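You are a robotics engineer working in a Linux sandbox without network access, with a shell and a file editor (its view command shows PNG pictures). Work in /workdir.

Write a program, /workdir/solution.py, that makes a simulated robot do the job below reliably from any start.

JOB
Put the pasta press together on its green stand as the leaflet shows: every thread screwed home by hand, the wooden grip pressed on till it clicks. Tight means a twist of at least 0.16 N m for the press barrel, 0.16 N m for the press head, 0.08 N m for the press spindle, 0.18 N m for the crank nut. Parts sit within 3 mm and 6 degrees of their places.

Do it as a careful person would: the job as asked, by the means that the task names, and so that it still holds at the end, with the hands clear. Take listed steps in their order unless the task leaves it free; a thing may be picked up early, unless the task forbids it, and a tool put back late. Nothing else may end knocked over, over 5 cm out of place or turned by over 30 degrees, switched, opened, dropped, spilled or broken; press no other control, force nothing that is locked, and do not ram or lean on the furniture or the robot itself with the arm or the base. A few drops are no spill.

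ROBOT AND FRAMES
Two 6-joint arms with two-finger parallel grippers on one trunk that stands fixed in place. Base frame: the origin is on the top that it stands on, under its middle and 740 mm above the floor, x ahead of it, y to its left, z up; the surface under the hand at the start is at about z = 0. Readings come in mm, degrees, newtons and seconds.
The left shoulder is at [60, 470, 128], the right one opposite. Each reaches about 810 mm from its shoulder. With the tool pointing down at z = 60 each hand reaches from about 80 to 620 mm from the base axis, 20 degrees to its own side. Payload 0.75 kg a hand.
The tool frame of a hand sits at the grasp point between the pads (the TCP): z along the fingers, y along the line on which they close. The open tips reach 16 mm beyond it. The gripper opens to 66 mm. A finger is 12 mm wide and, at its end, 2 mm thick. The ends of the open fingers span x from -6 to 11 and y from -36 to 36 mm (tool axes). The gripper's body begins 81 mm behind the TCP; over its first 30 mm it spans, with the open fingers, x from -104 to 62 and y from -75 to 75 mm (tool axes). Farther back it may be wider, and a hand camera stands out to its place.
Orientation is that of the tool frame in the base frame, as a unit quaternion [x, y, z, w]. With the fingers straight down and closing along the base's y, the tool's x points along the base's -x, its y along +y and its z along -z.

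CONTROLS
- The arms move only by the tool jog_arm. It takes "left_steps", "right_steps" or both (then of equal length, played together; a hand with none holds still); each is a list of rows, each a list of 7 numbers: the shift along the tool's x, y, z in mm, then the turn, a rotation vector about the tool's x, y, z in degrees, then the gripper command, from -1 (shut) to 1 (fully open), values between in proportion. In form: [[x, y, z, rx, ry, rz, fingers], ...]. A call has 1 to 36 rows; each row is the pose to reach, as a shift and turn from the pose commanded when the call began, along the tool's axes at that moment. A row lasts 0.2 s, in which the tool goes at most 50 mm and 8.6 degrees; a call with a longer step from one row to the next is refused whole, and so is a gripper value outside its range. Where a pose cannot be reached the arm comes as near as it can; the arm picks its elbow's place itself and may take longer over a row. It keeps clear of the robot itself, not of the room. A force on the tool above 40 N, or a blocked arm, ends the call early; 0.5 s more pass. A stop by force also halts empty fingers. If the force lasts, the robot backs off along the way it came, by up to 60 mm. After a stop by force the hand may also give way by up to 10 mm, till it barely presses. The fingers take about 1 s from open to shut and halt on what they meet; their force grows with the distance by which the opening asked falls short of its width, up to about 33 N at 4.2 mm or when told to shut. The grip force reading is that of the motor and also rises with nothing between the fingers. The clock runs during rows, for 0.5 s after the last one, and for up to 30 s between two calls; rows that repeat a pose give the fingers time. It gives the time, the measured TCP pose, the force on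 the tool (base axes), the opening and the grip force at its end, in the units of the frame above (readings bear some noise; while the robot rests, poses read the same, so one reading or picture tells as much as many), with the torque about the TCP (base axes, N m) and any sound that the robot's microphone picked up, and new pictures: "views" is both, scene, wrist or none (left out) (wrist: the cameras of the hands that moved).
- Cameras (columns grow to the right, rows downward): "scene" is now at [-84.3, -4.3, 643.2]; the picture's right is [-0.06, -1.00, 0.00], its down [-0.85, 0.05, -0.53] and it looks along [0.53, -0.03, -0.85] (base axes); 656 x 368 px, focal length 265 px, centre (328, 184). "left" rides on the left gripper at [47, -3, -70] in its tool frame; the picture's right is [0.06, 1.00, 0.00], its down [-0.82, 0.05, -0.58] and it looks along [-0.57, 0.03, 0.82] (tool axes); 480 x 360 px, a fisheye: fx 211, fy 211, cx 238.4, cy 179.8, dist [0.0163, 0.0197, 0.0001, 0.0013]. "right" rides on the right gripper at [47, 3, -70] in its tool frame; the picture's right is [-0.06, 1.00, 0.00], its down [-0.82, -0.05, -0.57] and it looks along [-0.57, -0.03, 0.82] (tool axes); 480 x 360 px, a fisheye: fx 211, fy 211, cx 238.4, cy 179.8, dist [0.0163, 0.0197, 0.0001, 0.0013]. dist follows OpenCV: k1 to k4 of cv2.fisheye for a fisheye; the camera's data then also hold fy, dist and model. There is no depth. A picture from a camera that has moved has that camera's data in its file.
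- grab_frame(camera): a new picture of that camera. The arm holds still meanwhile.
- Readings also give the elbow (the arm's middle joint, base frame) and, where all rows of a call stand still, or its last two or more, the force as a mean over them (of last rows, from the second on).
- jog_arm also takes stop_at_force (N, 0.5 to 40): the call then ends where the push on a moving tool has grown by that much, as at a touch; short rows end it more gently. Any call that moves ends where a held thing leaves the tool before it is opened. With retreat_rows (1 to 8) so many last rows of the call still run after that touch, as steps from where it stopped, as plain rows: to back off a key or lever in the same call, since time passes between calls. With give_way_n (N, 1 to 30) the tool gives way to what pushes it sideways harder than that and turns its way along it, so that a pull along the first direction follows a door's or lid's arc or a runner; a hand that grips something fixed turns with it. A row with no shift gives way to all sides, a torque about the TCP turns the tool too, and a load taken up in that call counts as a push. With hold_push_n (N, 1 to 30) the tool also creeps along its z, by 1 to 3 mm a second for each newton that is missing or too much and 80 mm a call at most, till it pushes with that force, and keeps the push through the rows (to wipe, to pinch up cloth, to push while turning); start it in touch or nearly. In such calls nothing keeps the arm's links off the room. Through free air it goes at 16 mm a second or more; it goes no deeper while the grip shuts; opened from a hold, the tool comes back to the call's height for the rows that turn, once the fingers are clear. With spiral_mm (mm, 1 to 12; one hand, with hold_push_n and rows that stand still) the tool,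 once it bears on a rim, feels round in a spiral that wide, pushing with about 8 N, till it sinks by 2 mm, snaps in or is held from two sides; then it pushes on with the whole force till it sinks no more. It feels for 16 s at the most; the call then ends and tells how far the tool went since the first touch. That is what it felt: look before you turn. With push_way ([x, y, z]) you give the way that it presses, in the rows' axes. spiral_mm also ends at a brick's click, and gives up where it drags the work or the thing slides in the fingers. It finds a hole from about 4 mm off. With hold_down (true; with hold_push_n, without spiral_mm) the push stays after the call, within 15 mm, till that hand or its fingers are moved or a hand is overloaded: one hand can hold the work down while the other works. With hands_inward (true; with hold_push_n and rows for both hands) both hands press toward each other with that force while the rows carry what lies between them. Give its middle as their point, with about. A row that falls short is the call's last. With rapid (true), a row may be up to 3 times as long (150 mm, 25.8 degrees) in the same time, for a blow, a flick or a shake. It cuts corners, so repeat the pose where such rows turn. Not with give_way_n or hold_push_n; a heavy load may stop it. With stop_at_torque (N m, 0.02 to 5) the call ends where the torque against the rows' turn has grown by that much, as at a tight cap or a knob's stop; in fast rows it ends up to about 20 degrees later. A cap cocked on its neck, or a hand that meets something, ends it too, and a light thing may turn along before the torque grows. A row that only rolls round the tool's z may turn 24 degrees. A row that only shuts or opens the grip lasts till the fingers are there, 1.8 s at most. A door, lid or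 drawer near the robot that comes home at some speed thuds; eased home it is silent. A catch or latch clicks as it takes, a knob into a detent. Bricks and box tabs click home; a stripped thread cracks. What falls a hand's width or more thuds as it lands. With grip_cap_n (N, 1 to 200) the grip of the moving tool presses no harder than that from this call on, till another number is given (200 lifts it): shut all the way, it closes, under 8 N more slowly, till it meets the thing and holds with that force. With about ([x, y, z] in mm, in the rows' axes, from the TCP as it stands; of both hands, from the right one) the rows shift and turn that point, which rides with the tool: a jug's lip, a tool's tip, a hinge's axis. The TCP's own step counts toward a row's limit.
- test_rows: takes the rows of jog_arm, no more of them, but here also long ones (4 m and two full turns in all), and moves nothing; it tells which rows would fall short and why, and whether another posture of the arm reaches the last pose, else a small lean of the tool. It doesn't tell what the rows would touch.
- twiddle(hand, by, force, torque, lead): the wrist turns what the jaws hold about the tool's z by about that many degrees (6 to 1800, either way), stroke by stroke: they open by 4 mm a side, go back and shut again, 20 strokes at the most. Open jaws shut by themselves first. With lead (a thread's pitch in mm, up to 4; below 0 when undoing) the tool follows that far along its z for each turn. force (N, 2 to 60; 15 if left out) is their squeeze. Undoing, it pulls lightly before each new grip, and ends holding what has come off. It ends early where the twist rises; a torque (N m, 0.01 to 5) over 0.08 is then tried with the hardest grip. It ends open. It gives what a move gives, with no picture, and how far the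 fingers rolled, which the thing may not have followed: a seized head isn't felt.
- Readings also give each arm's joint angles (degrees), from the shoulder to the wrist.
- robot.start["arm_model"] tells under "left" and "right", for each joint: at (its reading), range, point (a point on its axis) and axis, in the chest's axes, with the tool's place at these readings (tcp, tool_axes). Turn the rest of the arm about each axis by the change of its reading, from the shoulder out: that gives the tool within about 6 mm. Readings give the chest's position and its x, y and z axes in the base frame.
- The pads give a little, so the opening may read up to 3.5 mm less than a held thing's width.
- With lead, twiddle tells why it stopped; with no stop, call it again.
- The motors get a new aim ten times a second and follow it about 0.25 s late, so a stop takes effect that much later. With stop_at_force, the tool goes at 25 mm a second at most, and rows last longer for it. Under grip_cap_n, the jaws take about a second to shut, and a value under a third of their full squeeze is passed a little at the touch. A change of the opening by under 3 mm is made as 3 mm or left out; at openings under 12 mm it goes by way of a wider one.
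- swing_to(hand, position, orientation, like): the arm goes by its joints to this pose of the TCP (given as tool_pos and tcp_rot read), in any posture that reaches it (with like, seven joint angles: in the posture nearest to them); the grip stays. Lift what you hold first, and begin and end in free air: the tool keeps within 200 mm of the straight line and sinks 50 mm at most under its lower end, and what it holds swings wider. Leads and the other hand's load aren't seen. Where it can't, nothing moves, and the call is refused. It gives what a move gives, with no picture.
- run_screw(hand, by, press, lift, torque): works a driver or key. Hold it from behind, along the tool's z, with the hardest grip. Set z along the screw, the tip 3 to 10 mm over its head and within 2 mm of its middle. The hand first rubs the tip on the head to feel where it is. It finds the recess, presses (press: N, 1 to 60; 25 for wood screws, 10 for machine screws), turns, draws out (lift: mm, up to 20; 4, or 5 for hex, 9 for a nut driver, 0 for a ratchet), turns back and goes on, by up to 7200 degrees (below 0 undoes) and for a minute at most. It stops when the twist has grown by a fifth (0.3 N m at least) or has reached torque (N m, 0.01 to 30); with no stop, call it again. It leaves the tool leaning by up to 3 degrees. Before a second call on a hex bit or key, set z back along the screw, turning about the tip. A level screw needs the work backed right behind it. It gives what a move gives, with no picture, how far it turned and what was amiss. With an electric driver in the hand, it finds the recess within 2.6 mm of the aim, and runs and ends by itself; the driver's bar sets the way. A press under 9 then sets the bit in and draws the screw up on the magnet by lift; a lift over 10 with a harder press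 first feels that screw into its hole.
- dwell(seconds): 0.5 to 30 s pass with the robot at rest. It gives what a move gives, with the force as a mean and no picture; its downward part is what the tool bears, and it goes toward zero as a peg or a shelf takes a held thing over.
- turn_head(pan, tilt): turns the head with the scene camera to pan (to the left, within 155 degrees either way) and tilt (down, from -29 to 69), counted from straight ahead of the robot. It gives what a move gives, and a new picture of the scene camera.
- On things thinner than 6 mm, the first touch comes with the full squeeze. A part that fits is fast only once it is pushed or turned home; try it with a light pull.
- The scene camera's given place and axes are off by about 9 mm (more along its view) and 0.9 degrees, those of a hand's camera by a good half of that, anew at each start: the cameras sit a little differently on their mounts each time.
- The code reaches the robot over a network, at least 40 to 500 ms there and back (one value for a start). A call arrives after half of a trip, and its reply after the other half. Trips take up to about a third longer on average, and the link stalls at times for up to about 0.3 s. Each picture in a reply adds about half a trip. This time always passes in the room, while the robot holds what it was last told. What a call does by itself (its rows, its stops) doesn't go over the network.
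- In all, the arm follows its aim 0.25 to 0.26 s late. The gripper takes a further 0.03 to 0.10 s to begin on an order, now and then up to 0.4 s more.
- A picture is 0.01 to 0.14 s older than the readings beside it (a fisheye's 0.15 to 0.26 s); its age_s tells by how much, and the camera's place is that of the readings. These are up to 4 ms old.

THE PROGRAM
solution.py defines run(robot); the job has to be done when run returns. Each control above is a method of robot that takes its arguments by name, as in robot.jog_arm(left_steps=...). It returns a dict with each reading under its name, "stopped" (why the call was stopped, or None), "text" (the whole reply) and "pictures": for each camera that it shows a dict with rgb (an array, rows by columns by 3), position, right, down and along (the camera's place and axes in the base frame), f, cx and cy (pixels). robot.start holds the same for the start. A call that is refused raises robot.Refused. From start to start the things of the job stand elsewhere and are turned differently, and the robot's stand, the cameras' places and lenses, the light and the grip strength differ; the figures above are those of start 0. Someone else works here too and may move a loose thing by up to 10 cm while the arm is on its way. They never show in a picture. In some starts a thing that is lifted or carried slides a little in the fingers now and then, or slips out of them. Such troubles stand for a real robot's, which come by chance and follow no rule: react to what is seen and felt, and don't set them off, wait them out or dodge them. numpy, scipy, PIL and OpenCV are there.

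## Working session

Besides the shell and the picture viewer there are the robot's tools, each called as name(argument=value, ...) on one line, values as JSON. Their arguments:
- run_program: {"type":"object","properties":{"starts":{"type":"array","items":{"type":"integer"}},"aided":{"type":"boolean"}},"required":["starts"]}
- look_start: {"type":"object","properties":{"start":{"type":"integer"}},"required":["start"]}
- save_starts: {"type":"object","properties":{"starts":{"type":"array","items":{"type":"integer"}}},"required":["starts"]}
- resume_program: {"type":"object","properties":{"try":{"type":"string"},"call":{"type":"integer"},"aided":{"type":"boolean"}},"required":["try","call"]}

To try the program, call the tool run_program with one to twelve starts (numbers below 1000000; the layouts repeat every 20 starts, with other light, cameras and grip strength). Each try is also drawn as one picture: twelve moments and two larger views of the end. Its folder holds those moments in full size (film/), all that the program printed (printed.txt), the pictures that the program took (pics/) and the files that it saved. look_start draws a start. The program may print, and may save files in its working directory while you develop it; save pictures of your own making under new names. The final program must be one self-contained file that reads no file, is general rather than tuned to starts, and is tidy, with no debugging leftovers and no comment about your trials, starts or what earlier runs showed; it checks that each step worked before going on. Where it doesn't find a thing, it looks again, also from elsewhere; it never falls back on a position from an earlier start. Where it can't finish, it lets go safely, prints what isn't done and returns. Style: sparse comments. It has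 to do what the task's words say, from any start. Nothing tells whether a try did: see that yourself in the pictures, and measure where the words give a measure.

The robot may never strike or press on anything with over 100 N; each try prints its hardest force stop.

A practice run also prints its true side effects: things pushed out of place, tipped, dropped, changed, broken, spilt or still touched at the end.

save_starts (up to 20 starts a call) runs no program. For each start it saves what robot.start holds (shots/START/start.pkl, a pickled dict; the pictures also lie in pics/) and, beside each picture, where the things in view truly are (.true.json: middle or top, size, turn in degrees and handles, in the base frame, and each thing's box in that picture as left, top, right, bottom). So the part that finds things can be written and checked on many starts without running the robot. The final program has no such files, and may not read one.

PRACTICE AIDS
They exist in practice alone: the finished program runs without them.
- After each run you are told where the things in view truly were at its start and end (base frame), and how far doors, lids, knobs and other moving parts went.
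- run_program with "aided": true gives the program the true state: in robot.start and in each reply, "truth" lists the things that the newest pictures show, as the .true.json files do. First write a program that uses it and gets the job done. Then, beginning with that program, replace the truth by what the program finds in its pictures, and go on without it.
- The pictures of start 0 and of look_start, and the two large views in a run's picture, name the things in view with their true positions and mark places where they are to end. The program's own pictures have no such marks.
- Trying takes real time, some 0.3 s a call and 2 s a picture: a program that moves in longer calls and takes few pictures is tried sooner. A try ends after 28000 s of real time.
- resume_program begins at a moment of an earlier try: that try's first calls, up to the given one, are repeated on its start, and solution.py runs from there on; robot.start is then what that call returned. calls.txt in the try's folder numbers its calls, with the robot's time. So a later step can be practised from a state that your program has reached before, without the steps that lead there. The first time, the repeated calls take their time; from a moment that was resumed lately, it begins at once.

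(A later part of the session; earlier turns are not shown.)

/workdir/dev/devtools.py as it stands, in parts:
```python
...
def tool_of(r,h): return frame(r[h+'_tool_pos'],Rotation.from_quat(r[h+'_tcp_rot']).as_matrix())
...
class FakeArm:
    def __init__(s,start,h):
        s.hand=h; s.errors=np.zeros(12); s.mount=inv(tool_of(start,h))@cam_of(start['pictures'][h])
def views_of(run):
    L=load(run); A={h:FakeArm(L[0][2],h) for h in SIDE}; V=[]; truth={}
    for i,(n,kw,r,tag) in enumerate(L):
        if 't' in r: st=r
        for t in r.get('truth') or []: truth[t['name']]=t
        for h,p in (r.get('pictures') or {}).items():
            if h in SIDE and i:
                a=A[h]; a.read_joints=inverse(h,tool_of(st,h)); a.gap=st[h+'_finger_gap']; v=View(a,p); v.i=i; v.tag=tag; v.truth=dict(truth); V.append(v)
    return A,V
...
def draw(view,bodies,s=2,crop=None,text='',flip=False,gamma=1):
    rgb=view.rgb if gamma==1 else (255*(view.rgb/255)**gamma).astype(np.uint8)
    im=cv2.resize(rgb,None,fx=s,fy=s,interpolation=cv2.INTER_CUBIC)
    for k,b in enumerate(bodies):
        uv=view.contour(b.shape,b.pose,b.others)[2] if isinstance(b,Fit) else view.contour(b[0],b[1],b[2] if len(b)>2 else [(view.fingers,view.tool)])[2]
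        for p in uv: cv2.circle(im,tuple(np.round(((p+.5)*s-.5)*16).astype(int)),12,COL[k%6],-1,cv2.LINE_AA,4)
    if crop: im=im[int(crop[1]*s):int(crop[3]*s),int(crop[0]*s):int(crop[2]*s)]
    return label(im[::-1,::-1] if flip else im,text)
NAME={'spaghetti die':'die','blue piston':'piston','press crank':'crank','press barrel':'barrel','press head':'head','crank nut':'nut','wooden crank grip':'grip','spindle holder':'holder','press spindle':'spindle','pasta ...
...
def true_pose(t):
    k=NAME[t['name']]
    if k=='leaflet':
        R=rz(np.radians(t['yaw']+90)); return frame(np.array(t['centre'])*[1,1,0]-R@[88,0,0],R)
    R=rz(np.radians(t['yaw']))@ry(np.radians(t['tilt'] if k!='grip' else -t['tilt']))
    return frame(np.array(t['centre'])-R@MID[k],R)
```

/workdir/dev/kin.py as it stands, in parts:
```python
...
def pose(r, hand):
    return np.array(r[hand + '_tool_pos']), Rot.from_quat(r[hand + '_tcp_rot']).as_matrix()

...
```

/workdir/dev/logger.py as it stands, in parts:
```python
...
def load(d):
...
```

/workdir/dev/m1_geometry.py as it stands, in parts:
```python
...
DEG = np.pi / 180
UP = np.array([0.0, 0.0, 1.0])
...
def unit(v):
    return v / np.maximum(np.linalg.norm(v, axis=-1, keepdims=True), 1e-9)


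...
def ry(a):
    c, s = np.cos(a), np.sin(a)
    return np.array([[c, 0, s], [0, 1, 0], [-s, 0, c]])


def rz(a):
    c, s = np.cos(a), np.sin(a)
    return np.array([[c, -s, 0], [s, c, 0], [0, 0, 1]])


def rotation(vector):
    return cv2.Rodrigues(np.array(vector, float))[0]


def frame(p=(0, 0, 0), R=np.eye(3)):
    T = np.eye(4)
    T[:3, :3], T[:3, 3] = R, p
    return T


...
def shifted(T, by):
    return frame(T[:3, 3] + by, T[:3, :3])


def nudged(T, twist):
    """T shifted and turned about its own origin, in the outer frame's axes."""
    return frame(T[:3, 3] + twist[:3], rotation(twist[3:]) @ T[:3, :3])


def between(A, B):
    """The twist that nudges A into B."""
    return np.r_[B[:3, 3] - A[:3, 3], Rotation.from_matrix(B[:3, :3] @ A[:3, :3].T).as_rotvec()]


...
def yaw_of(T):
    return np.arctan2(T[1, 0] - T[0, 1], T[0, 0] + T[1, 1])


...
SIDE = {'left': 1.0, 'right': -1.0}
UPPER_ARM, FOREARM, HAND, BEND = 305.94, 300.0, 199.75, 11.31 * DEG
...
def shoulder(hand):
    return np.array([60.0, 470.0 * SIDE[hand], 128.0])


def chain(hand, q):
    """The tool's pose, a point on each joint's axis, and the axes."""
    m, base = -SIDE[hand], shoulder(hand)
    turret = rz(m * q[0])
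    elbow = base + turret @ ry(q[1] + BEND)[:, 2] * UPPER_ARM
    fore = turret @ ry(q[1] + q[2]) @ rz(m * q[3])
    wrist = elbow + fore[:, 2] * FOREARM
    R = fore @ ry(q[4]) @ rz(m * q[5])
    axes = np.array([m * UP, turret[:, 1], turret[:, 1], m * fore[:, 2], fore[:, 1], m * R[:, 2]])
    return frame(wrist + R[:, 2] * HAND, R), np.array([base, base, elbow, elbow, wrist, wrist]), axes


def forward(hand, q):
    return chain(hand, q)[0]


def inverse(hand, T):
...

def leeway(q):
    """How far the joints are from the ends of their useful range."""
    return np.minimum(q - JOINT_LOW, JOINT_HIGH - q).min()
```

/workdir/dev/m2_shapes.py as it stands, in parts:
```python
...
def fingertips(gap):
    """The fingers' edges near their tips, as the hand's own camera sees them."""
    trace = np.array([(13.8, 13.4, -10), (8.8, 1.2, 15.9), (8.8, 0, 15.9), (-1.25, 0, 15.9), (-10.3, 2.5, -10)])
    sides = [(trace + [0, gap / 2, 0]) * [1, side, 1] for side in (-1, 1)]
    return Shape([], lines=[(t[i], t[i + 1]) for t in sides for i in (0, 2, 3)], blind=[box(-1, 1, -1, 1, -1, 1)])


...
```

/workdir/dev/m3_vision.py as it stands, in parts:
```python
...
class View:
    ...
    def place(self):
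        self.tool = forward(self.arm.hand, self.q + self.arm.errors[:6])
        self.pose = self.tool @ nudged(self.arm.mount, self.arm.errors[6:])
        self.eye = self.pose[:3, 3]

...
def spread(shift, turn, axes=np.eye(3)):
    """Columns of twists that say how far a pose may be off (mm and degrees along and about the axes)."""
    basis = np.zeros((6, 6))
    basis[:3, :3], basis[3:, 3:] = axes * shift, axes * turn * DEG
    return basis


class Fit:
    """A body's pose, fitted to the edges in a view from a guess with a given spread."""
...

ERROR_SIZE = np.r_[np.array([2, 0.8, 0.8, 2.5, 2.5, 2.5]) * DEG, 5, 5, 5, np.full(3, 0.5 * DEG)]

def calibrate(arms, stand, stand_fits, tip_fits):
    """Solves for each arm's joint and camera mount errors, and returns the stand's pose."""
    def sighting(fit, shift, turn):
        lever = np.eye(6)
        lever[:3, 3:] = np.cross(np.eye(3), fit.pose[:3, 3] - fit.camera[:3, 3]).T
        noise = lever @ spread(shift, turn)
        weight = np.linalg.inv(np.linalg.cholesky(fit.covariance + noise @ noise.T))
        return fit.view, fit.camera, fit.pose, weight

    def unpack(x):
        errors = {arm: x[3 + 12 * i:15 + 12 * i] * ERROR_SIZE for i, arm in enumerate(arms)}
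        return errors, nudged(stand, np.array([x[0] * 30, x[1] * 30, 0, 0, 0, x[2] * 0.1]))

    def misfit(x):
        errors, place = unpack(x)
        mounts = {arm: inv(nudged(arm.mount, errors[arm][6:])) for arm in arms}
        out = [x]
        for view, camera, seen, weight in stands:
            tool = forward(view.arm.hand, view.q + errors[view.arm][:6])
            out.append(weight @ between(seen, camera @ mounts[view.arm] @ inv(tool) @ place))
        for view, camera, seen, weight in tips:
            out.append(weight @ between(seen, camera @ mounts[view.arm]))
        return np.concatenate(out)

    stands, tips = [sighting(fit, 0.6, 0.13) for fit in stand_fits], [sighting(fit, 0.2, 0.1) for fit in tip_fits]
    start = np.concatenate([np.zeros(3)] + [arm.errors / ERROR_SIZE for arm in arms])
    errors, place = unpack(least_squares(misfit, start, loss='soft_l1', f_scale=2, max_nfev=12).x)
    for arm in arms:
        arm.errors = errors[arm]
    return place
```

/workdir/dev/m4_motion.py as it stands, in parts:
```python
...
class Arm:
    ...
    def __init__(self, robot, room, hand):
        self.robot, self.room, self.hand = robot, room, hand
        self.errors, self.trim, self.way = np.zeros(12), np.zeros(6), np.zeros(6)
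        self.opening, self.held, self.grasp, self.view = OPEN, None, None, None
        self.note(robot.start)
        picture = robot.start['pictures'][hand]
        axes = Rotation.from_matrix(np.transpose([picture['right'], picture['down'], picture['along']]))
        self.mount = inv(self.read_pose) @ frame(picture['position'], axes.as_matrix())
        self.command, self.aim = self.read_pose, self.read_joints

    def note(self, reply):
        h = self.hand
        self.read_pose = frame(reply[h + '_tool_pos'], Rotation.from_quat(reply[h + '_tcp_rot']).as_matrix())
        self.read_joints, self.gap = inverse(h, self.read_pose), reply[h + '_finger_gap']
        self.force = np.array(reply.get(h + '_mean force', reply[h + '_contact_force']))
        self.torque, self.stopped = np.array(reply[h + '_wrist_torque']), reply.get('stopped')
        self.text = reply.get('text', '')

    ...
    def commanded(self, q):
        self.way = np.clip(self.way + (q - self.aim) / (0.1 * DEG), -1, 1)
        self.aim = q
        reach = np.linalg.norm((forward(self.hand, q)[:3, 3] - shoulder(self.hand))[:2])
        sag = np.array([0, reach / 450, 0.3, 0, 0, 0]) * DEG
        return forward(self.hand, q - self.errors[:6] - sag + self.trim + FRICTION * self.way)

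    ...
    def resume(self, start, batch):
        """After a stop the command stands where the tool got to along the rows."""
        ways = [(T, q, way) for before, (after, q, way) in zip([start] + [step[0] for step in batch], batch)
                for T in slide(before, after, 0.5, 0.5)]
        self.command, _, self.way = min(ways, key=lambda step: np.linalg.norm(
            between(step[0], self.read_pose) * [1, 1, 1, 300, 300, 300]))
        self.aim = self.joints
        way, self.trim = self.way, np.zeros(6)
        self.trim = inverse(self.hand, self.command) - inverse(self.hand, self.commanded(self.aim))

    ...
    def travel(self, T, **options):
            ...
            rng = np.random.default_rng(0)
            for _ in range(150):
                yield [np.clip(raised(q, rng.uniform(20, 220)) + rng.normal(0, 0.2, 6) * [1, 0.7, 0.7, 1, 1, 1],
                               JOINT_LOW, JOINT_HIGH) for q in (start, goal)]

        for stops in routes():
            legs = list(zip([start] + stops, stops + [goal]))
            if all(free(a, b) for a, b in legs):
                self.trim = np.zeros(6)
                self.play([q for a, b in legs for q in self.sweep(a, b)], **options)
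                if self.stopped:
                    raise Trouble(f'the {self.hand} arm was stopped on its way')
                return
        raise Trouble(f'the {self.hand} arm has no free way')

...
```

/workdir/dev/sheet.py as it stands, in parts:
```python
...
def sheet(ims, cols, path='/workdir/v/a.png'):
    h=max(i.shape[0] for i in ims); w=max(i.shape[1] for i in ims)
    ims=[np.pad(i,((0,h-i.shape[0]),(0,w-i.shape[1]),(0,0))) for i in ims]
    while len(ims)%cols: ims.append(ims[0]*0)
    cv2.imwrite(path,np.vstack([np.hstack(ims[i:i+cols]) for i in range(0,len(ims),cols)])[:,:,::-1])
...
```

```bash
cd /workdir/dev; cat > t2.py <<'E'
from devtools import *; from m5_survey import *
import glob
for d in sorted(glob.glob('/workdir/runs/011*')):
    c,truth=pickle.load(open(d+'/cell.pkl','rb')); print(d,c.room.poses['stand'][:3,3],yaw_of(c.room.poses['stand'])/DEG)
    for a in c.arms: print(' ',a.errors[:6]/DEG,a.errors[6:9],a.errors[9:]/DEG)
    F=[Fit(v,SHAPES['stand'],c.room.poses['stand'],spread(4,1)) for v in c.views]
    print('  stand resid',np.std([between(f.view.pose@inv(f.pose),f.view.pose@inv(c.room.poses['stand']))[3:]/DEG for f in F if f.score>.7],0),np.std([between(f.pose,c.room.poses['stand'])[:3] for f in F if f.score>.7],0))
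    for n,t in truth.items():
        k=NAME[n]
        if k not in('die','piston','head','holder','crank'): continue
        T=true_pose(t); s=''
        for a in c.arms:
            F=[Fit(v,SHAPES[k],T,spread((8,8,.01),.01),reach=12) for v in c.views if v.arm is a]; F=[f for f in F if f.score>.75 and f.count>18]
            if F: E=np.array([f.pose[:2,3]-T[:2,3] for f in F]); s+=f'  {a.hand[0]} n{len(F)} {np.median(E,0)} sd {E.std(0)}'
        print('  ',k,T[:2,3],s)
sheet([draw(v,[(SHAPES['stand'],c.room.poses['stand']),(SHAPES['leaflet'],true_pose(truth['pasta press leaflet']))]+c.room.fixtures,.75) for v in c.views[:13]+c.views[-3:]],4)
E
python3 t2.py
```

```text
/workdir/runs/011_start0 [361.67 -22.09   0.  ] -0.41432079466174626
  [-1.51 -0.64  0.6   4.02 -3.03  1.36] [2.83 1.58 0.48] [ 0.03 -0.3  -0.36]
  [-2.11 -0.61  0.49  3.55 -1.27 -1.38] [ 8.79  4.28 -6.52] [-0.49 -0.22 -0.12]
  stand resid [0.23 0.14 0.25] [0.9  0.94 0.79]
   die [434. 326.]   l n3 [11.4 -2.4] sd [2.03 1.23]  r n6 [15.06 -2.52] sd [0.86 2.19]
   piston [279. 239.]   l n2 [10.74 -2.51] sd [0.27 0.54]  r n5 [13.61 -1.32] sd [0.38 1.84]
   crank [473.72 -18.29]   l n6 [12.11 -2.28] sd [0.7  0.65]  r n9 [12.51 -2.78] sd [1.15 0.85]
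   head [ 200. -122.]   l n7 [11.54 -1.58] sd [1.11 1.57]  r n4 [10.43 -0.48] sd [0.46 1.23]
   holder [ 420. -170.]   l n8 [10.75 -2.38] sd [1.17 1.75]  r n8 [ 9.76 -2.47] sd [0.94 0.52]
/workdir/runs/011_start1 [353.04  81.51   0.  ] 0.2840219748917795
  [ 0.18 -0.12  0.21 -1.39 -0.66  0.29] [  1.58  -1.46 -10.79] [-0.02 -0.25  0.34]
  [ 1.39  0.2  -0.06 -2.67 -2.1   0.3 ] [ 5.26  0.5  -7.74] [-0.68 -0.11 -0.01]
  stand resid [0.17 0.12 0.12] [0.5  0.43 0.46]
   die [367. 308.]   l n4 [1.51 1.57] sd [0.32 0.3 ]  r n5 [1.86 2.08] sd [0.6  0.52]
   piston [239. -33.]   l n8 [3.8  0.89] sd [0.47 0.61]  r n3 [ 4.1  -0.46] sd [0.31 0.56]
   crank [101.45 -92.77]   l n5 [4.32 0.51] sd [0.44 0.52]  r n1 [ 4.83 -1.34] sd [0. 0.]
   head [226. 132.]   l n7 [2.17 0.76] sd [0.81 0.52]  r n9 [2.64 0.29] sd [0.37 0.36]
   holder [420. -70.]   l n8 [3.44 2.44] sd [0.65 0.53]  r n9 [3.4  1.65] sd [0.56 0.56]
/workdir/runs/011_start3 [356.95  27.9    0.  ] -0.7299475854862536
  [-0.51 -0.17  0.36  2.19 -2.69 -5.12] [-5.1  -3.72  5.17] [-0.24  0.1  -0.23]
  [-1.45 -0.23  0.15  2.2  -0.1  -1.07] [ 5.12  0.65 -7.05] [-0.45 -0.33 -0.89]
  stand resid [0.14 0.16 0.18] [0.42 0.68 0.6 ]
   die [101.  27.]   l n2 [7.57 0.34] sd [0.69 1.14]  r n3 [6.64 1.53] sd [0.81 0.51]
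   piston [245. 131.]   l n5 [ 8.45 -1.39] sd [0.53 0.65]  r n9 [ 8.4 -0.7] sd [0.45 0.55]
   crank [ 366.85 -274.03]   l n6 [ 3.34 -4.76] sd [0.58 1.49]  r n4 [ 3.56 -3.24] sd [0.19 0.35]
   head [237. 215.]   l n4 [ 8.81 -1.15] sd [0.67 0.5 ]  r n3 [8.94 0.79] sd [0.65 1.22]
   holder [ 420. -120.]   l n6 [ 4.79 -2.3 ] sd [0.59 1.64]  r n8 [ 4.43 -2.82] sd [0.38 0.39]
/workdir/runs/011_start8 [303.3  -20.15   0.  ] 0.12047488864136834
  [-0.69  0.01 -0.2   1.15  0.13  0.85] [-0.36 -1.56  6.57] [-0.23  0.07  0.2 ]
  [ 0.66  0.1  -0.09 -1.75 -0.88 -3.51] [2.47 3.39 3.91] [0.1  0.07 0.36]
  stand resid [0.15 0.1  0.14] [0.33 0.52 0.34]
   die [351. 193.]   l n4 [2.64 0.4 ] sd [0.18 0.66]  r n6 [2.81 1.2 ] sd [0.26 0.86]
   piston [193.  78.]   l n5 [ 3.09 -1.31] sd [0.39 0.51]  r n7 [ 2.57 -0.89] sd [0.34 0.46]
   crank [ 189.63 -119.03]   l n8 [ 3.47 -1.44] sd [0.34 0.62]  r n6 [ 3.88 -0.9 ] sd [0.51 0.23]
   head [122. -60.]   l n6 [ 3.71 -0.75] sd [0.26 0.25]  r n4 [ 3.71 -1.38] sd [0.31 0.28]
   holder [ 370. -170.]   l n6 [3.34 0.74] sd [0.31 0.53]  r n8 [ 2.89 -0.03] sd [0.38 0.56]
```

View /workdir/v/a.png

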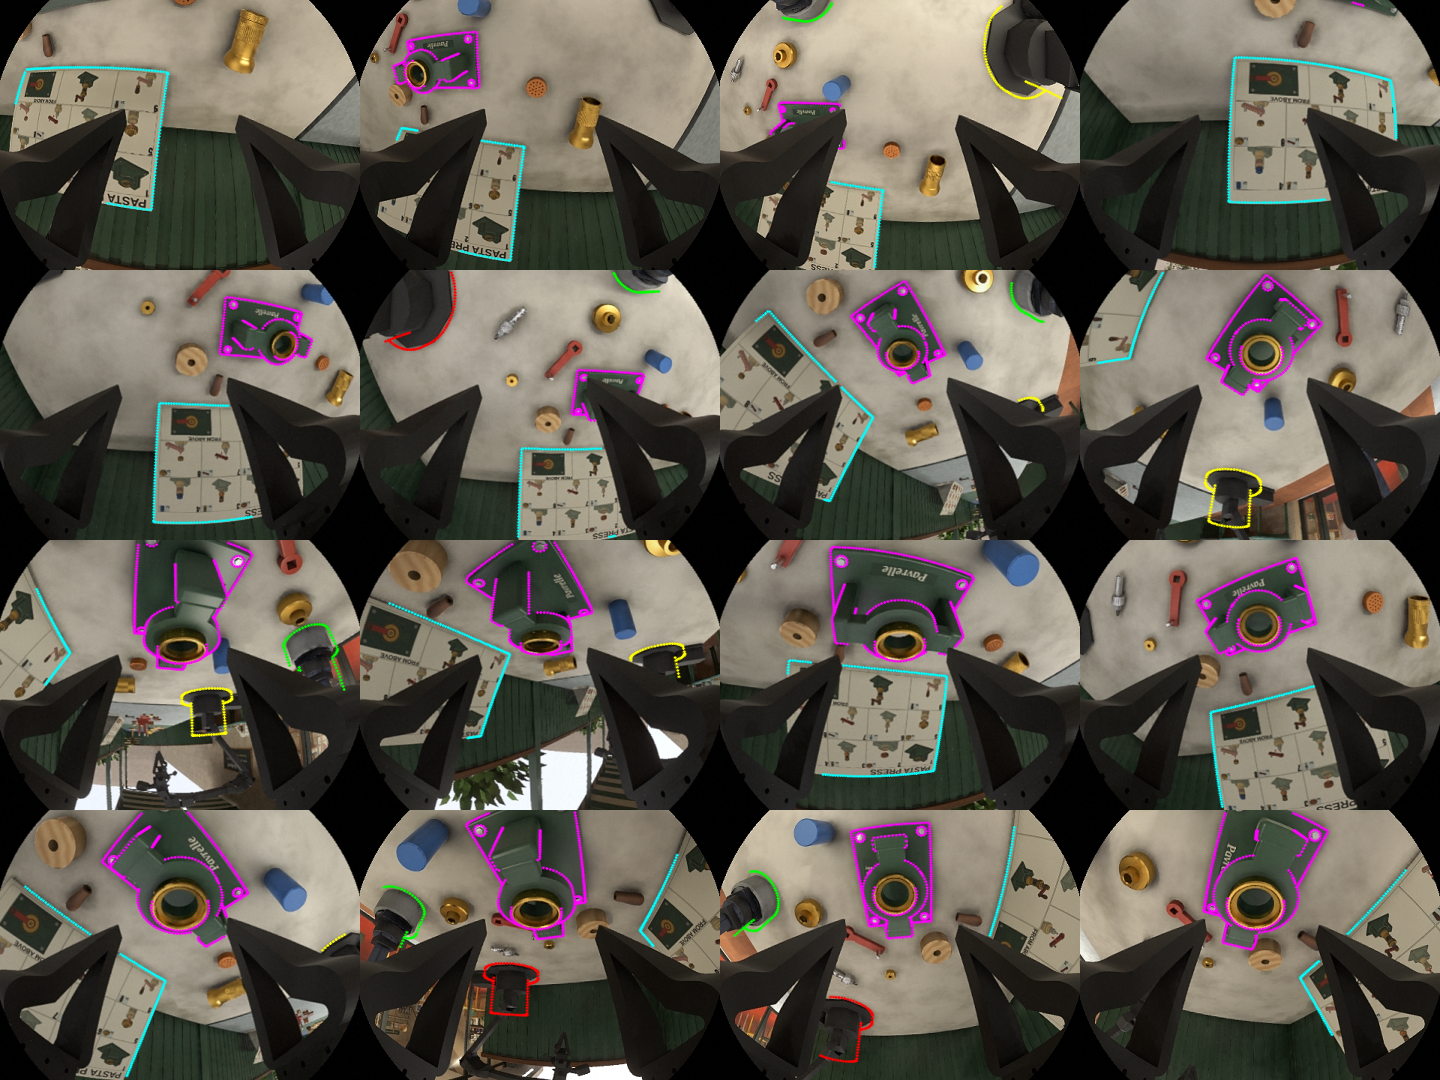

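```bash
cd /workdir/dev; cat > t3.py <<'E'
from devtools import *; from m5_survey import *
import glob
def grav(h,q):
    T,at,ax=chain(h,q); g=np.array([0,0,-1.]); com=T[:3,3]-T[:3,2]*110
    M=[((at[0]+at[2])/2,.8,1),((at[2]+at[4])/2,.7,2),(com,.9,4)]
    return np.array([sum(m*9.81*np.cross(x-at[j],g)@ax[j]/1000 for x,m,k in M if j<=k or k==4 and j<5) for j in range(6)])
sets=[]
for run,S in (('006_start2',(350,-20)),('006_start4',(300,130)),('006_start9',(300,80)),('011_start0',(350,-20)),('011_start1',(350,80)),('011_start3',(350,30)),('011_start8',(300,-20))):
    A,V=views_of('/workdir/runs/'+run); V=[v for v in V if not v.tag.startswith('grip ')]
    tips=[Fit(v,fingertips(v.gap),v.tool,spread(5,.7),reach=24,hidden=False) for v in V[::4]]; tips=[f for f in tips if f.score>.8]
    F=[f for f in map(spot_stand,V) if f and f.score>.7]; St=calibrate(list(A.values()),frame((*S,0)),F,tips)
    for v in V: v.place()
    F=[Fit(v,SHAPES['stand'],St,spread(4,1)) for v in V]; F=[f for f in F if f.score>.75 and f.count>100]
    for a in A.values():
        fs=[f for f in F if f.view.arm is a]; prev=None
        sets.append((run,a.hand,a.mount,a.errors.copy(),frame((*S,0)),[(f.view.q,f.camera,f.pose,f.covariance) for f in fs],[(f.camera,f.pose,f.covariance) for f in tips if f.view.arm is a]))
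pickle.dump(sets,open('sets.pkl','wb'))
E
python3 t3.py; cat > t4.py <<'E'
from devtools import *
exec(open('t3.py').read().split('sets=[]')[0])
sets=pickle.load(open('sets.pkl','rb'))
def W(cam,pose,cov,s,t):
    L=np.eye(6); L[:3,3:]=np.cross(np.eye(3),pose[:3,3]-cam[:3,3]).T; n=L@spread(s,t); return np.linalg.inv(np.linalg.cholesky(cov+n@n.T))
for mode in ('plain','flex','lash','both'):
  print(mode); tot=[]
  for run,h,M,e0,S,fs,tips in sets:
    Ws=[W(c,p,cov,.6,.13) for q,c,p,cov in fs]; Wt=[W(c,p,cov,.2,.1) for c,p,cov in tips]; G=[grav(h,q) for q,*_ in fs]
    def res(x):
        e=x[:12]*ERROR_SIZE; Mi=inv(nudged(M,e[6:])); out=[]
        for (q,c,p,_),w,g in zip(fs,Ws,G):
            d=e[:6].copy()
            if mode in('flex','both'): d+=g*x[12:18]*np.array([0,.3,.3,1,1,0])*DEG
            if mode in('lash','both'): d+=np.tanh(g/.05)*x[18:24]*.5*DEG
            out.append(w@between(p,c@Mi@inv(forward(h,q+d))@S))
        return np.concatenate(out+[w@between(p,c@Mi) for (c,p,_),w in zip(tips,Wt)]+[x])
    r=least_squares(res,np.r_[e0/ERROR_SIZE,np.zeros(12)],max_nfev=6); rms=np.sqrt(np.mean(r.fun[:6*len(fs)]**2)); tot.append(rms)
    if mode=='both': print(run,h[0],len(fs),'%.2f'%rms,r.x[:6]*ERROR_SIZE[:6]/DEG,r.x[13:17]*[.3,.3,1,1],r.x[21:23]*.5)
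  print(np.array(tot))
E
python3 t4.py
```

```text
plain
[1.57 0.73 0.65 0.83 0.72 0.63 2.02 1.36 0.53 0.74 1.52 0.75 0.62 0.58]
flex
[1.32 0.68 0.62 0.68 0.67 0.59 1.4  0.97 0.49 0.6  1.22 0.63 0.56 0.5 ]
lash
[1.47 0.71 0.65 0.79 0.72 0.61 1.84 1.21 0.52 0.68 1.33 0.71 0.59 0.57]
both
006_start2 l 32 1.32 [ 2.67 -0.85  1.   -4.37 -3.42  2.22] [ 0.1  -0.13  0.96 -0.28] [0.07 0.04]
006_start2 r 27 0.68 [-0.76  0.62 -0.28  0.25  2.21 -2.8 ] [-0.03 -0.11 -0.29  0.58] [ 0.04 -0.01]
006_start4 l 33 0.62 [ 0.28 -0.19  0.48 -0.23 -0.56  1.43] [ 0.04 -0.12  0.29  0.58] [-0.02 -0.04]
006_start4 r 26 0.67 [-0.98 -0.86  0.13  2.7   0.47  1.14] [0.07 0.05 0.33 0.02] [ 0.05 -0.05]
006_start9 l 28 0.67 [-0.49 -0.31  0.36  1.21  0.14  0.5 ] [ 0.06 -0.05  0.01  0.72] [ 0.03 -0.06]
006_start9 r 26 0.58 [ 0.36 -0.25  0.19 -0.37 -0.6   2.35] [ 0.04 -0.    0.11  0.02] [0.06 0.04]
011_start0 l 8 1.34 [-0.57 -2.39  1.33  4.01 -2.76  2.26] [ 0.2   0.12  0.85 -0.07] [ 0.29 -0.2 ]
011_start0 r 8 0.90 [-0.95 -1.72  0.82  3.57 -1.16 -0.88] [0.14 0.13 0.8  0.55] [ 0.09 -0.38]
011_start1 l 9 0.48 [ 0.58 -0.3  -0.04 -1.37 -0.67  0.35] [0.03 0.1  0.03 0.37] [ 0.03 -0.01]
011_start1 r 8 0.59 [ 1.58 -0.48  0.28 -2.59 -1.83  0.61] [0.06 0.03 0.43 0.12] [ 0.08 -0.18]
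011_start3 l 8 1.09 [ 0.03 -1.49  0.79  2.15 -2.77 -4.12] [ 0.13  0.19 -0.12  0.32] [ 0.22 -0.37]
011_start3 r 8 0.63 [-0.77 -0.59  0.34  2.22  0.02 -1.14] [0.05 0.   0.67 0.19] [-0.01 -0.08]
011_start8 l 8 0.54 [-0.37 -0.37 -0.03  1.13  0.34  1.01] [0.04 0.04 0.15 0.24] [ 0.05 -0.25]
011_start8 r 9 0.50 [ 0.99 -0.33  0.18 -1.7  -0.93 -3.2 ] [0.04 0.   0.34 0.17] [-0.02 -0.03]
[1.32 0.68 0.62 0.67 0.67 0.58 1.34 0.9  0.48 0.59 1.09 0.63 0.54 0.5 ]
```

```bash
cd /workdir/dev; cat > t5.py <<'E'
from devtools import *
exec(open('t3.py').read().split('sets=[]')[0])
sets=pickle.load(open('sets.pkl','rb'))
def W(cam,pose,cov,s,t):
    L=np.eye(6); L[:3,3:]=np.cross(np.eye(3),pose[:3,3]-cam[:3,3]).T; n=L@spread(s,t); return np.linalg.inv(np.linalg.cholesky(cov+n@n.T))
for run,h,M,e0,S,fs,tips in [sets[i] for i in (0,1,3,4)]:
    Ws=[W(c,p,cov,.6,.13) for q,c,p,cov in fs]; Mi=inv(nudged(M,e0[6:]))
    def r1(k,d=np.zeros(6),m=np.zeros(6),link=None):
        q,c,p,_=fs[k]; T,at,ax=chain(h,q+e0[:6]+d)
        if link is not None: T=link(T,at,ax)@T
        return Ws[k]@between(p,c@inv(nudged(M,e0[6:]+m))@inv(T)@S)
    n=len(fs); r=np.concatenate([r1(k) for k in range(n)]); E=np.eye(6)*1e-4
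    Jq=np.array([[(r1(k,E[j])-r1(k))/1e-4 for j in range(6)] for k in range(n)]); Jm=np.array([[(r1(k,m=E[j])-r1(k))/1e-4 for j in range(6)] for k in range(n)])
    base=[Jq[:,j].ravel() for j in range(6)]+[Jm[:,j].ravel() for j in range(5)]
    Q=np.array([f[0] for f in fs]); G=np.array([grav(h,q) for q in Q]); dQ=np.sign(np.diff(Q,axis=0,prepend=Q[:1])); D={}
    for j in range(6):
        for i in range(6): D[f'q{j}~q{i}']=(Jq[:,j]*Q[:,i,None]).ravel()
        D[f'q{j}~dir']=(Jq[:,j]*dQ[:,j,None]).ravel(); D[f'q{j}~cos']=(Jq[:,j]*np.cos(Q[:,j,None])).ravel()
        if 0<j<5: D[f'q{j}~g']=(Jq[:,j]*G[:,j,None]).ravel(); D[f'q{j}~sg']=(Jq[:,j]*np.tanh(G[:,j,None]/.03)).ravel()
    def axes(at,ax,j):
        if j==0: return np.eye(3)
        a=ax[j-1]; b=unit(np.cross(a,ax[j])) if j not in(2,) else unit(at[2]-at[0]); return np.array([a,b,np.cross(a,b)])
    for j in range(6):
        for i in range(3):
            D[f'link{j} t{i}']=np.concatenate([(r1(k,link=lambda T,at,ax: frame(axes(at,ax,j)[i]*.01))-r1(k))/.01 for k in range(n)])
            D[f'link{j} r{i}']=np.concatenate([(r1(k,link=lambda T,at,ax: frame(at[j])@frame(R=rotation(axes(at,ax,j)[i]*1e-4))@frame(-at[j]))-r1(k))/1e-4 for k in range(n)])
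    def fit(cols):
        A=np.array(cols).T; x=np.linalg.lstsq(A,-r,rcond=1e-6)[0]; return np.sqrt(np.mean((A@x+r)**2)),x
    print(run,h,'%.2f'%fit(base)[0]); ch=[]
    for it in range(4):
        sc=sorted((fit(base+[D[c] for c in ch]+[D[k]])[0],k) for k in D if k not in ch); ch.append(sc[0][1])
        print('   ',[(k,round(float(s),2)) for s,k in sc[:4]],fit(base+[D[c] for c in ch])[1][11:]/DEG)
E
python3 t5.py
```

```text
006_start2 left 1.36
    [('link0 t0', 0.77), ('link0 r2', 1.12), ('link1 t1', 1.2), ('link1 r2', 1.23)] [-749.53]
    [('link1 r2', 0.72), ('q2~q0', 0.72), ('q2~q2', 0.72), ('q2~cos', 0.72)] [-918.42 3092.53]
    [('link0 r1', 0.66), ('link4 t2', 0.67), ('link5 t0', 0.67), ('q2~q0', 0.68)] [-925.26 3445.26    0.37]
    [('link5 r2', 0.64), ('q1~g', 0.64), ('link2 t1', 0.64), ('link0 r0', 0.64)] [ -889.59  3049.93     0.4  -2702.24]
006_start2 right 0.69
    [('link0 t0', 0.52), ('link1 t1', 0.59), ('link1 r2', 0.59), ('link2 t1', 0.61)] [231.3]
    [('link0 r0', 0.5), ('link5 t1', 0.5), ('q1~q5', 0.51), ('link0 t1', 0.51)] [238.5   -0.28]
    [('link5 t1', 0.48), ('link0 t1', 0.49), ('link3 t2', 0.49), ('link4 t0', 0.49)] [330.67  -0.29 124.49]
    [('link2 t1', 0.46), ('q4~q1', 0.47), ('q4~q2', 0.47), ('link4 r2', 0.47)] [308.53  -0.33 171.04  64.19]
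006_start4 right 0.80
    [('link1 t1', 0.68), ('q1~g', 0.68), ('q1~q1', 0.69), ('link0 t1', 0.69)] [196.41]
    [('link4 r2', 0.65), ('link0 r1', 0.65), ('link4 t2', 0.65), ('link5 t0', 0.65)] [  178.33 -5762.54]
    [('link0 r1', 0.61), ('link3 t1', 0.61), ('link3 r2', 0.62), ('link4 t2', 0.62)] [  170.34 -5948.41     0.39]
    [('link3 t1', 0.58), ('link3 r2', 0.59), ('link4 t1', 0.59), ('link0 t2', 0.59)] [  165.84 -6414.05     0.36    97.77]
006_start9 left 0.71
    [('link0 t1', 0.6), ('link0 r2', 0.6), ('link1 t1', 0.64), ('link3 t2', 0.65)] [168.06]
    [('link0 r1', 0.56), ('q4~q1', 0.56), ('q1~q0', 0.56), ('q4~q2', 0.57)] [170.01  -0.29]
    [('q4~q1', 0.51), ('q2~q1', 0.52), ('q4~q2', 0.52), ('q4~q4', 0.54)] [211.81  -0.3   -0.37]
    [('link5 r2', 0.5), ('q0~q5', 0.51), ('link2 t1', 0.51), ('q3~q5', 0.51)] [  208.47    -0.34    -0.37 -2588.7 ]
```

```bash
cd /workdir/dev; cat > t6.py <<'E'
from devtools import *
exec(open('t3.py').read().split('sets=[]')[0])
sets=pickle.load(open('sets.pkl','rb'))
def W(cam,pose,cov,s,t):
    L=np.eye(6); L[:3,3:]=np.cross(np.eye(3),pose[:3,3]-cam[:3,3]).T; n=L@spread(s,t); return np.linalg.inv(np.linalg.cholesky(cov+n@n.T))
for run,h,M,e0,S,fs,tips in sets:
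    Ws=[W(c,p,cov,.6,.13) for q,c,p,cov in fs]; Wt=[W(c,p,cov,.2,.1) for c,p,cov in tips]
    def res(x):
        e=x[:12]*ERROR_SIZE; Mi=inv(nudged(M,e[6:])); out=[]
        for (q,c,p,_),w in zip(fs,Ws):
            out.append(w@between(p,c@Mi@inv(shifted(forward(h,q+e[:6]),x[12:]*15))@S))
        return np.concatenate(out+[w@between(p,c@Mi) for (c,p,_),w in zip(tips,Wt)]+[x])
    r=least_squares(res,np.r_[e0/ERROR_SIZE,np.zeros(3)],max_nfev=6); rms=np.sqrt(np.mean(r.fun[:6*len(fs)]**2)); e=r.x[:12]*ERROR_SIZE
    import pickle as pk; st=pk.load(open('/workdir/runs/'+run+'/log.pkl','rb'))[2]; q=inverse(h,tool_of(st,h))
    print(run,h[0],'%.2f'%rms,e[:6]/DEG,'base',r.x[12:]*15,'tcp err at start',forward(h,q+e[:6])[:3,3]+r.x[12:]*15-forward(h,q)[:3,3],'mount',e[6:9])
E
python3 t6.py
```

```text
006_start2 l 0.77 [ 1.36  0.55 -0.6  -4.33 -3.19  1.23] base [-13.16  -0.92   0.  ] tcp err at start [ -4.45 -10.68  -1.49] mount [-0.62  1.07  2.42]
006_start2 r 0.52 [-0.22  0.33 -0.26  0.25  2.12 -2.33] base [ 5.07 -0.72  0.08] tcp err at start [ 1.81 -5.61 -0.58] mount [-1.55  5.26  1.16]
006_start4 l 0.53 [ 0.09  0.28 -0.19 -0.27 -0.48  1.28] base [-2.44  0.87 -0.24] tcp err at start [-0.39 -1.16 -1.15] mount [-5.12  3.26  2.87]
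006_start4 r 0.70 [-0.86 -0.28 -0.2   2.63  0.42  1.29] base [-0.12 -2.71 -0.46] tcp err at start [-2.6  -2.9   3.03] mount [-0.34 -0.53  1.72]
006_start9 l 0.61 [-0.32  0.29 -0.21  1.21  0.22  0.65] base [-0.15  2.62  0.11] tcp err at start [-1.38  0.8  -0.57] mount [  1.84  -0.47 -11.7 ]
006_start9 r 0.55 [ 0.06  0.24 -0.15 -0.4  -0.53  2.14] base [-3.41 -0.25  0.19] tcp err at start [-1.07  1.35 -0.98] mount [-5.56  2.78 10.32]
011_start0 l 0.75 [-1.29 -0.03  0.04  4.12 -3.15  1.76] base [-11.56   5.84   1.96] tcp err at start [-9.57 -5.5   2.63] mount [2.8  1.21 0.4 ]
011_start0 r 0.54 [-0.79 -0.23  0.15  3.64 -1.45 -0.78] base [-2.74 -6.87  1.24] tcp err at start [-5.58  0.91  2.44] mount [ 8.44  4.95 -6.33]
011_start1 l 0.51 [ 0.46 -0.09  0.21 -1.39 -0.68  0.27] base [-1.19  0.    0.24] tcp err at start [ 1.   -0.29 -0.19] mount [  1.58  -1.45 -10.78]
011_start1 r 0.49 [ 1.23  0.18 -0.11 -2.66 -2.07  0.39] base [-4.68 -0.71 -0.47] tcp err at start [-1.05  6.36 -1.15] mount [ 5.24  0.61 -7.72]
011_start3 l 0.55 [-0.96  0.04  0.11  2.22 -2.71 -4.91] base [-11.22   0.93   0.25] tcp err at start [-5.7  -6.54 -0.39] mount [-5.15 -3.87  5.23]
011_start3 r 0.47 [-0.21 -0.13 -0.01  2.25 -0.15 -0.75] base [ 3.28 -5.12 -0.12] tcp err at start [-1.4  -0.92  0.97] mount [ 4.96  1.09 -7.05]
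011_start8 l 0.48 [-0.54  0.08 -0.29  1.14  0.13  0.88] base [-2.25  1.08  0.12] tcp err at start [-1.15  1.51  0.81] mount [-0.35 -1.54  6.55]
011_start8 r 0.42 [ 0.62  0.2  -0.12 -1.74 -0.94 -3.45] base [-3.81 -0.07  0.72] tcp err at start [0.29 1.85 0.11] mount [2.45 3.45 4.05]
```

```bash
cd /workdir/dev
python3 - <<'E'
import re
s=open('m1_geometry.py').read()
a=s.index('def chain(hand, q)'); b=s.index('def leeway')
s=s[:a]+'''class Linkage:
    """An arm's kinematics, in its usual elbow-up posture."""

    def __init__(self, hand, shift=0.0):
        self.mirror, self.base = -SIDE[hand], shoulder(hand) + shift

    def chain(self, q):
        """The tool's pose, a point on each joint's axis, and the axes."""
        m, base = self.mirror, self.base
        turret = rz(m * q[0])
        elbow = base + turret @ ry(q[1] + BEND)[:, 2] * UPPER_ARM
        fore = turret @ ry(q[1] + q[2]) @ rz(m * q[3])
        wrist = elbow + fore[:, 2] * FOREARM
        R = fore @ ry(q[4]) @ rz(m * q[5])
        axes = np.array([m * UP, turret[:, 1], turret[:, 1], m * fore[:, 2], fore[:, 1], m * R[:, 2]])
        return frame(wrist + R[:, 2] * HAND, R), np.array([base, base, elbow, elbow, wrist, wrist]), axes

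    def forward(self, q):
        return self.chain(q)[0]

    def inverse(self, T):
        m, d = self.mirror, T[:3, 3] - T[:3, 2] * HAND - self.base
        c = np.clip((d @ d - UPPER_ARM ** 2 - FOREARM ** 2) / (2 * UPPER_ARM * FOREARM), -1, 1)
        bend, azimuth = np.arccos(c), np.arctan2(d[1], d[0])
        rise = np.arctan2(np.hypot(d[0], d[1]), d[2]) - np.arctan2(FOREARM * np.sin(bend), UPPER_ARM + FOREARM * c)
        M = (rz(azimuth) @ ry(rise + bend)).T @ T[:3, :3]
        return np.array([m * azimuth, rise - BEND, bend + BEND, m * np.arctan2(M[1, 2], M[0, 2]),
                         np.arccos(np.clip(M[2, 2], -1, 1)), m * np.arctan2(M[2, 1], -M[2, 0])])


'''+s[b:]
open('m1_geometry.py','w').write(s)

s=open('m3_vision.py').read()
s=s.replace('''        self.tool = forward(self.arm.hand, self.q + self.arm.errors[:6])
        self.pose = self.tool @ nudged(self.arm.mount, self.arm.errors[6:])
''','''        self.tool = self.arm.links.forward(self.q + self.arm.errors[:6])
        self.pose = self.tool @ nudged(self.arm.mount, self.arm.errors[6:12])
''')
s=s.replace("ERROR_SIZE = np.r_[np.array([2, 0.8, 0.8, 2.5, 2.5, 2.5]) * DEG, 5, 5, 5, np.full(3, 0.5 * DEG)]",
"# Likely sizes of an arm's errors: joint offsets, the camera mount's shift and turn, the base's shift.\nERROR_SIZE = np.r_[np.array([0.8, 0.5, 0.5, 2.5, 2.5, 2.5]) * DEG, 5, 5, 5, np.full(3, 0.5 * DEG), 8, 6, 1.5]")
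s=s.replace("x[3 + 12 * i:15 + 12 * i]","x[3 + 15 * i:18 + 15 * i]").replace("errors[arm][6:]))","errors[arm][6:12]))")
s=s.replace("tool = forward(view.arm.hand, view.q + errors[view.arm][:6])","tool = Linkage(view.arm.hand, errors[view.arm][12:]).forward(view.q + errors[view.arm][:6])")
s=s.replace("sighting(fit, 0.6, 0.13)","sighting(fit, 0.4, 0.09)").replace("        arm.errors = errors[arm]\n","        arm.correct(errors[arm])\n")
s=s.replace("Solves for each arm's joint and camera mount errors","Solves for each arm's errors")
open('m3_vision.py','w').write(s)

s=open('m4_motion.py').read()
s=s.replace("self.errors, self.trim, self.way = np.zeros(12), np.zeros(6), np.zeros(6)","self.nominal, self.links = Linkage(hand), Linkage(hand)\n        self.errors, self.trim, self.way = np.zeros(15), np.zeros(6), np.zeros(6)")
s=s.replace("    def note(self, reply):",'''    def correct(self, errors):
        self.aim = self.aim + errors[:6] - self.errors[:6]
        self.errors, self.links = errors, Linkage(self.hand, errors[12:])

    def note(self, reply):''')
s=s.replace("inverse(h, self.read_pose)","self.nominal.inverse(self.read_pose)")
s=s.replace("return forward(self.hand, q - self.errors[:6]","return self.nominal.forward(q - self.errors[:6]")
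s=s.replace("inverse(self.hand, self.command) - inverse(self.hand, self.commanded(self.aim))","self.nominal.inverse(self.command) - self.nominal.inverse(self.commanded(self.aim))")
s=s.replace("        way, self.trim = self.way, np.zeros(6)\n","        self.trim = np.zeros(6)\n")
s=re.sub(r"\b(forward|inverse|chain)\(self\.hand, ",r"self.links.\1(",s)
open('m4_motion.py','w').write(s)
s=open('m5_survey.py').read()
s=re.sub(r"\b(forward|inverse|chain)\(arm\.hand, ",r"arm.links.\1(",s)
open('m5_survey.py','w').write(s)
s=open('devtools.py').read()
s=s.replace("s.errors=np.zeros(12);","s.errors=np.zeros(15); s.links=Linkage(h);").replace("def views_of","    def correct(s,e): s.errors=e; s.links=Linkage(s.hand,e[12:])\ndef views_of").replace("inverse(h,tool_of(st,h))","Linkage(h).inverse(tool_of(st,h))")
open('devtools.py','w').write(s)
E
mv t[1-6].py t9.py sets.pkl old/; grep -n "forward(\|inverse(" m4_motion.py | grep -v "links\.\|nominal\."
```

```text
(no output)
```

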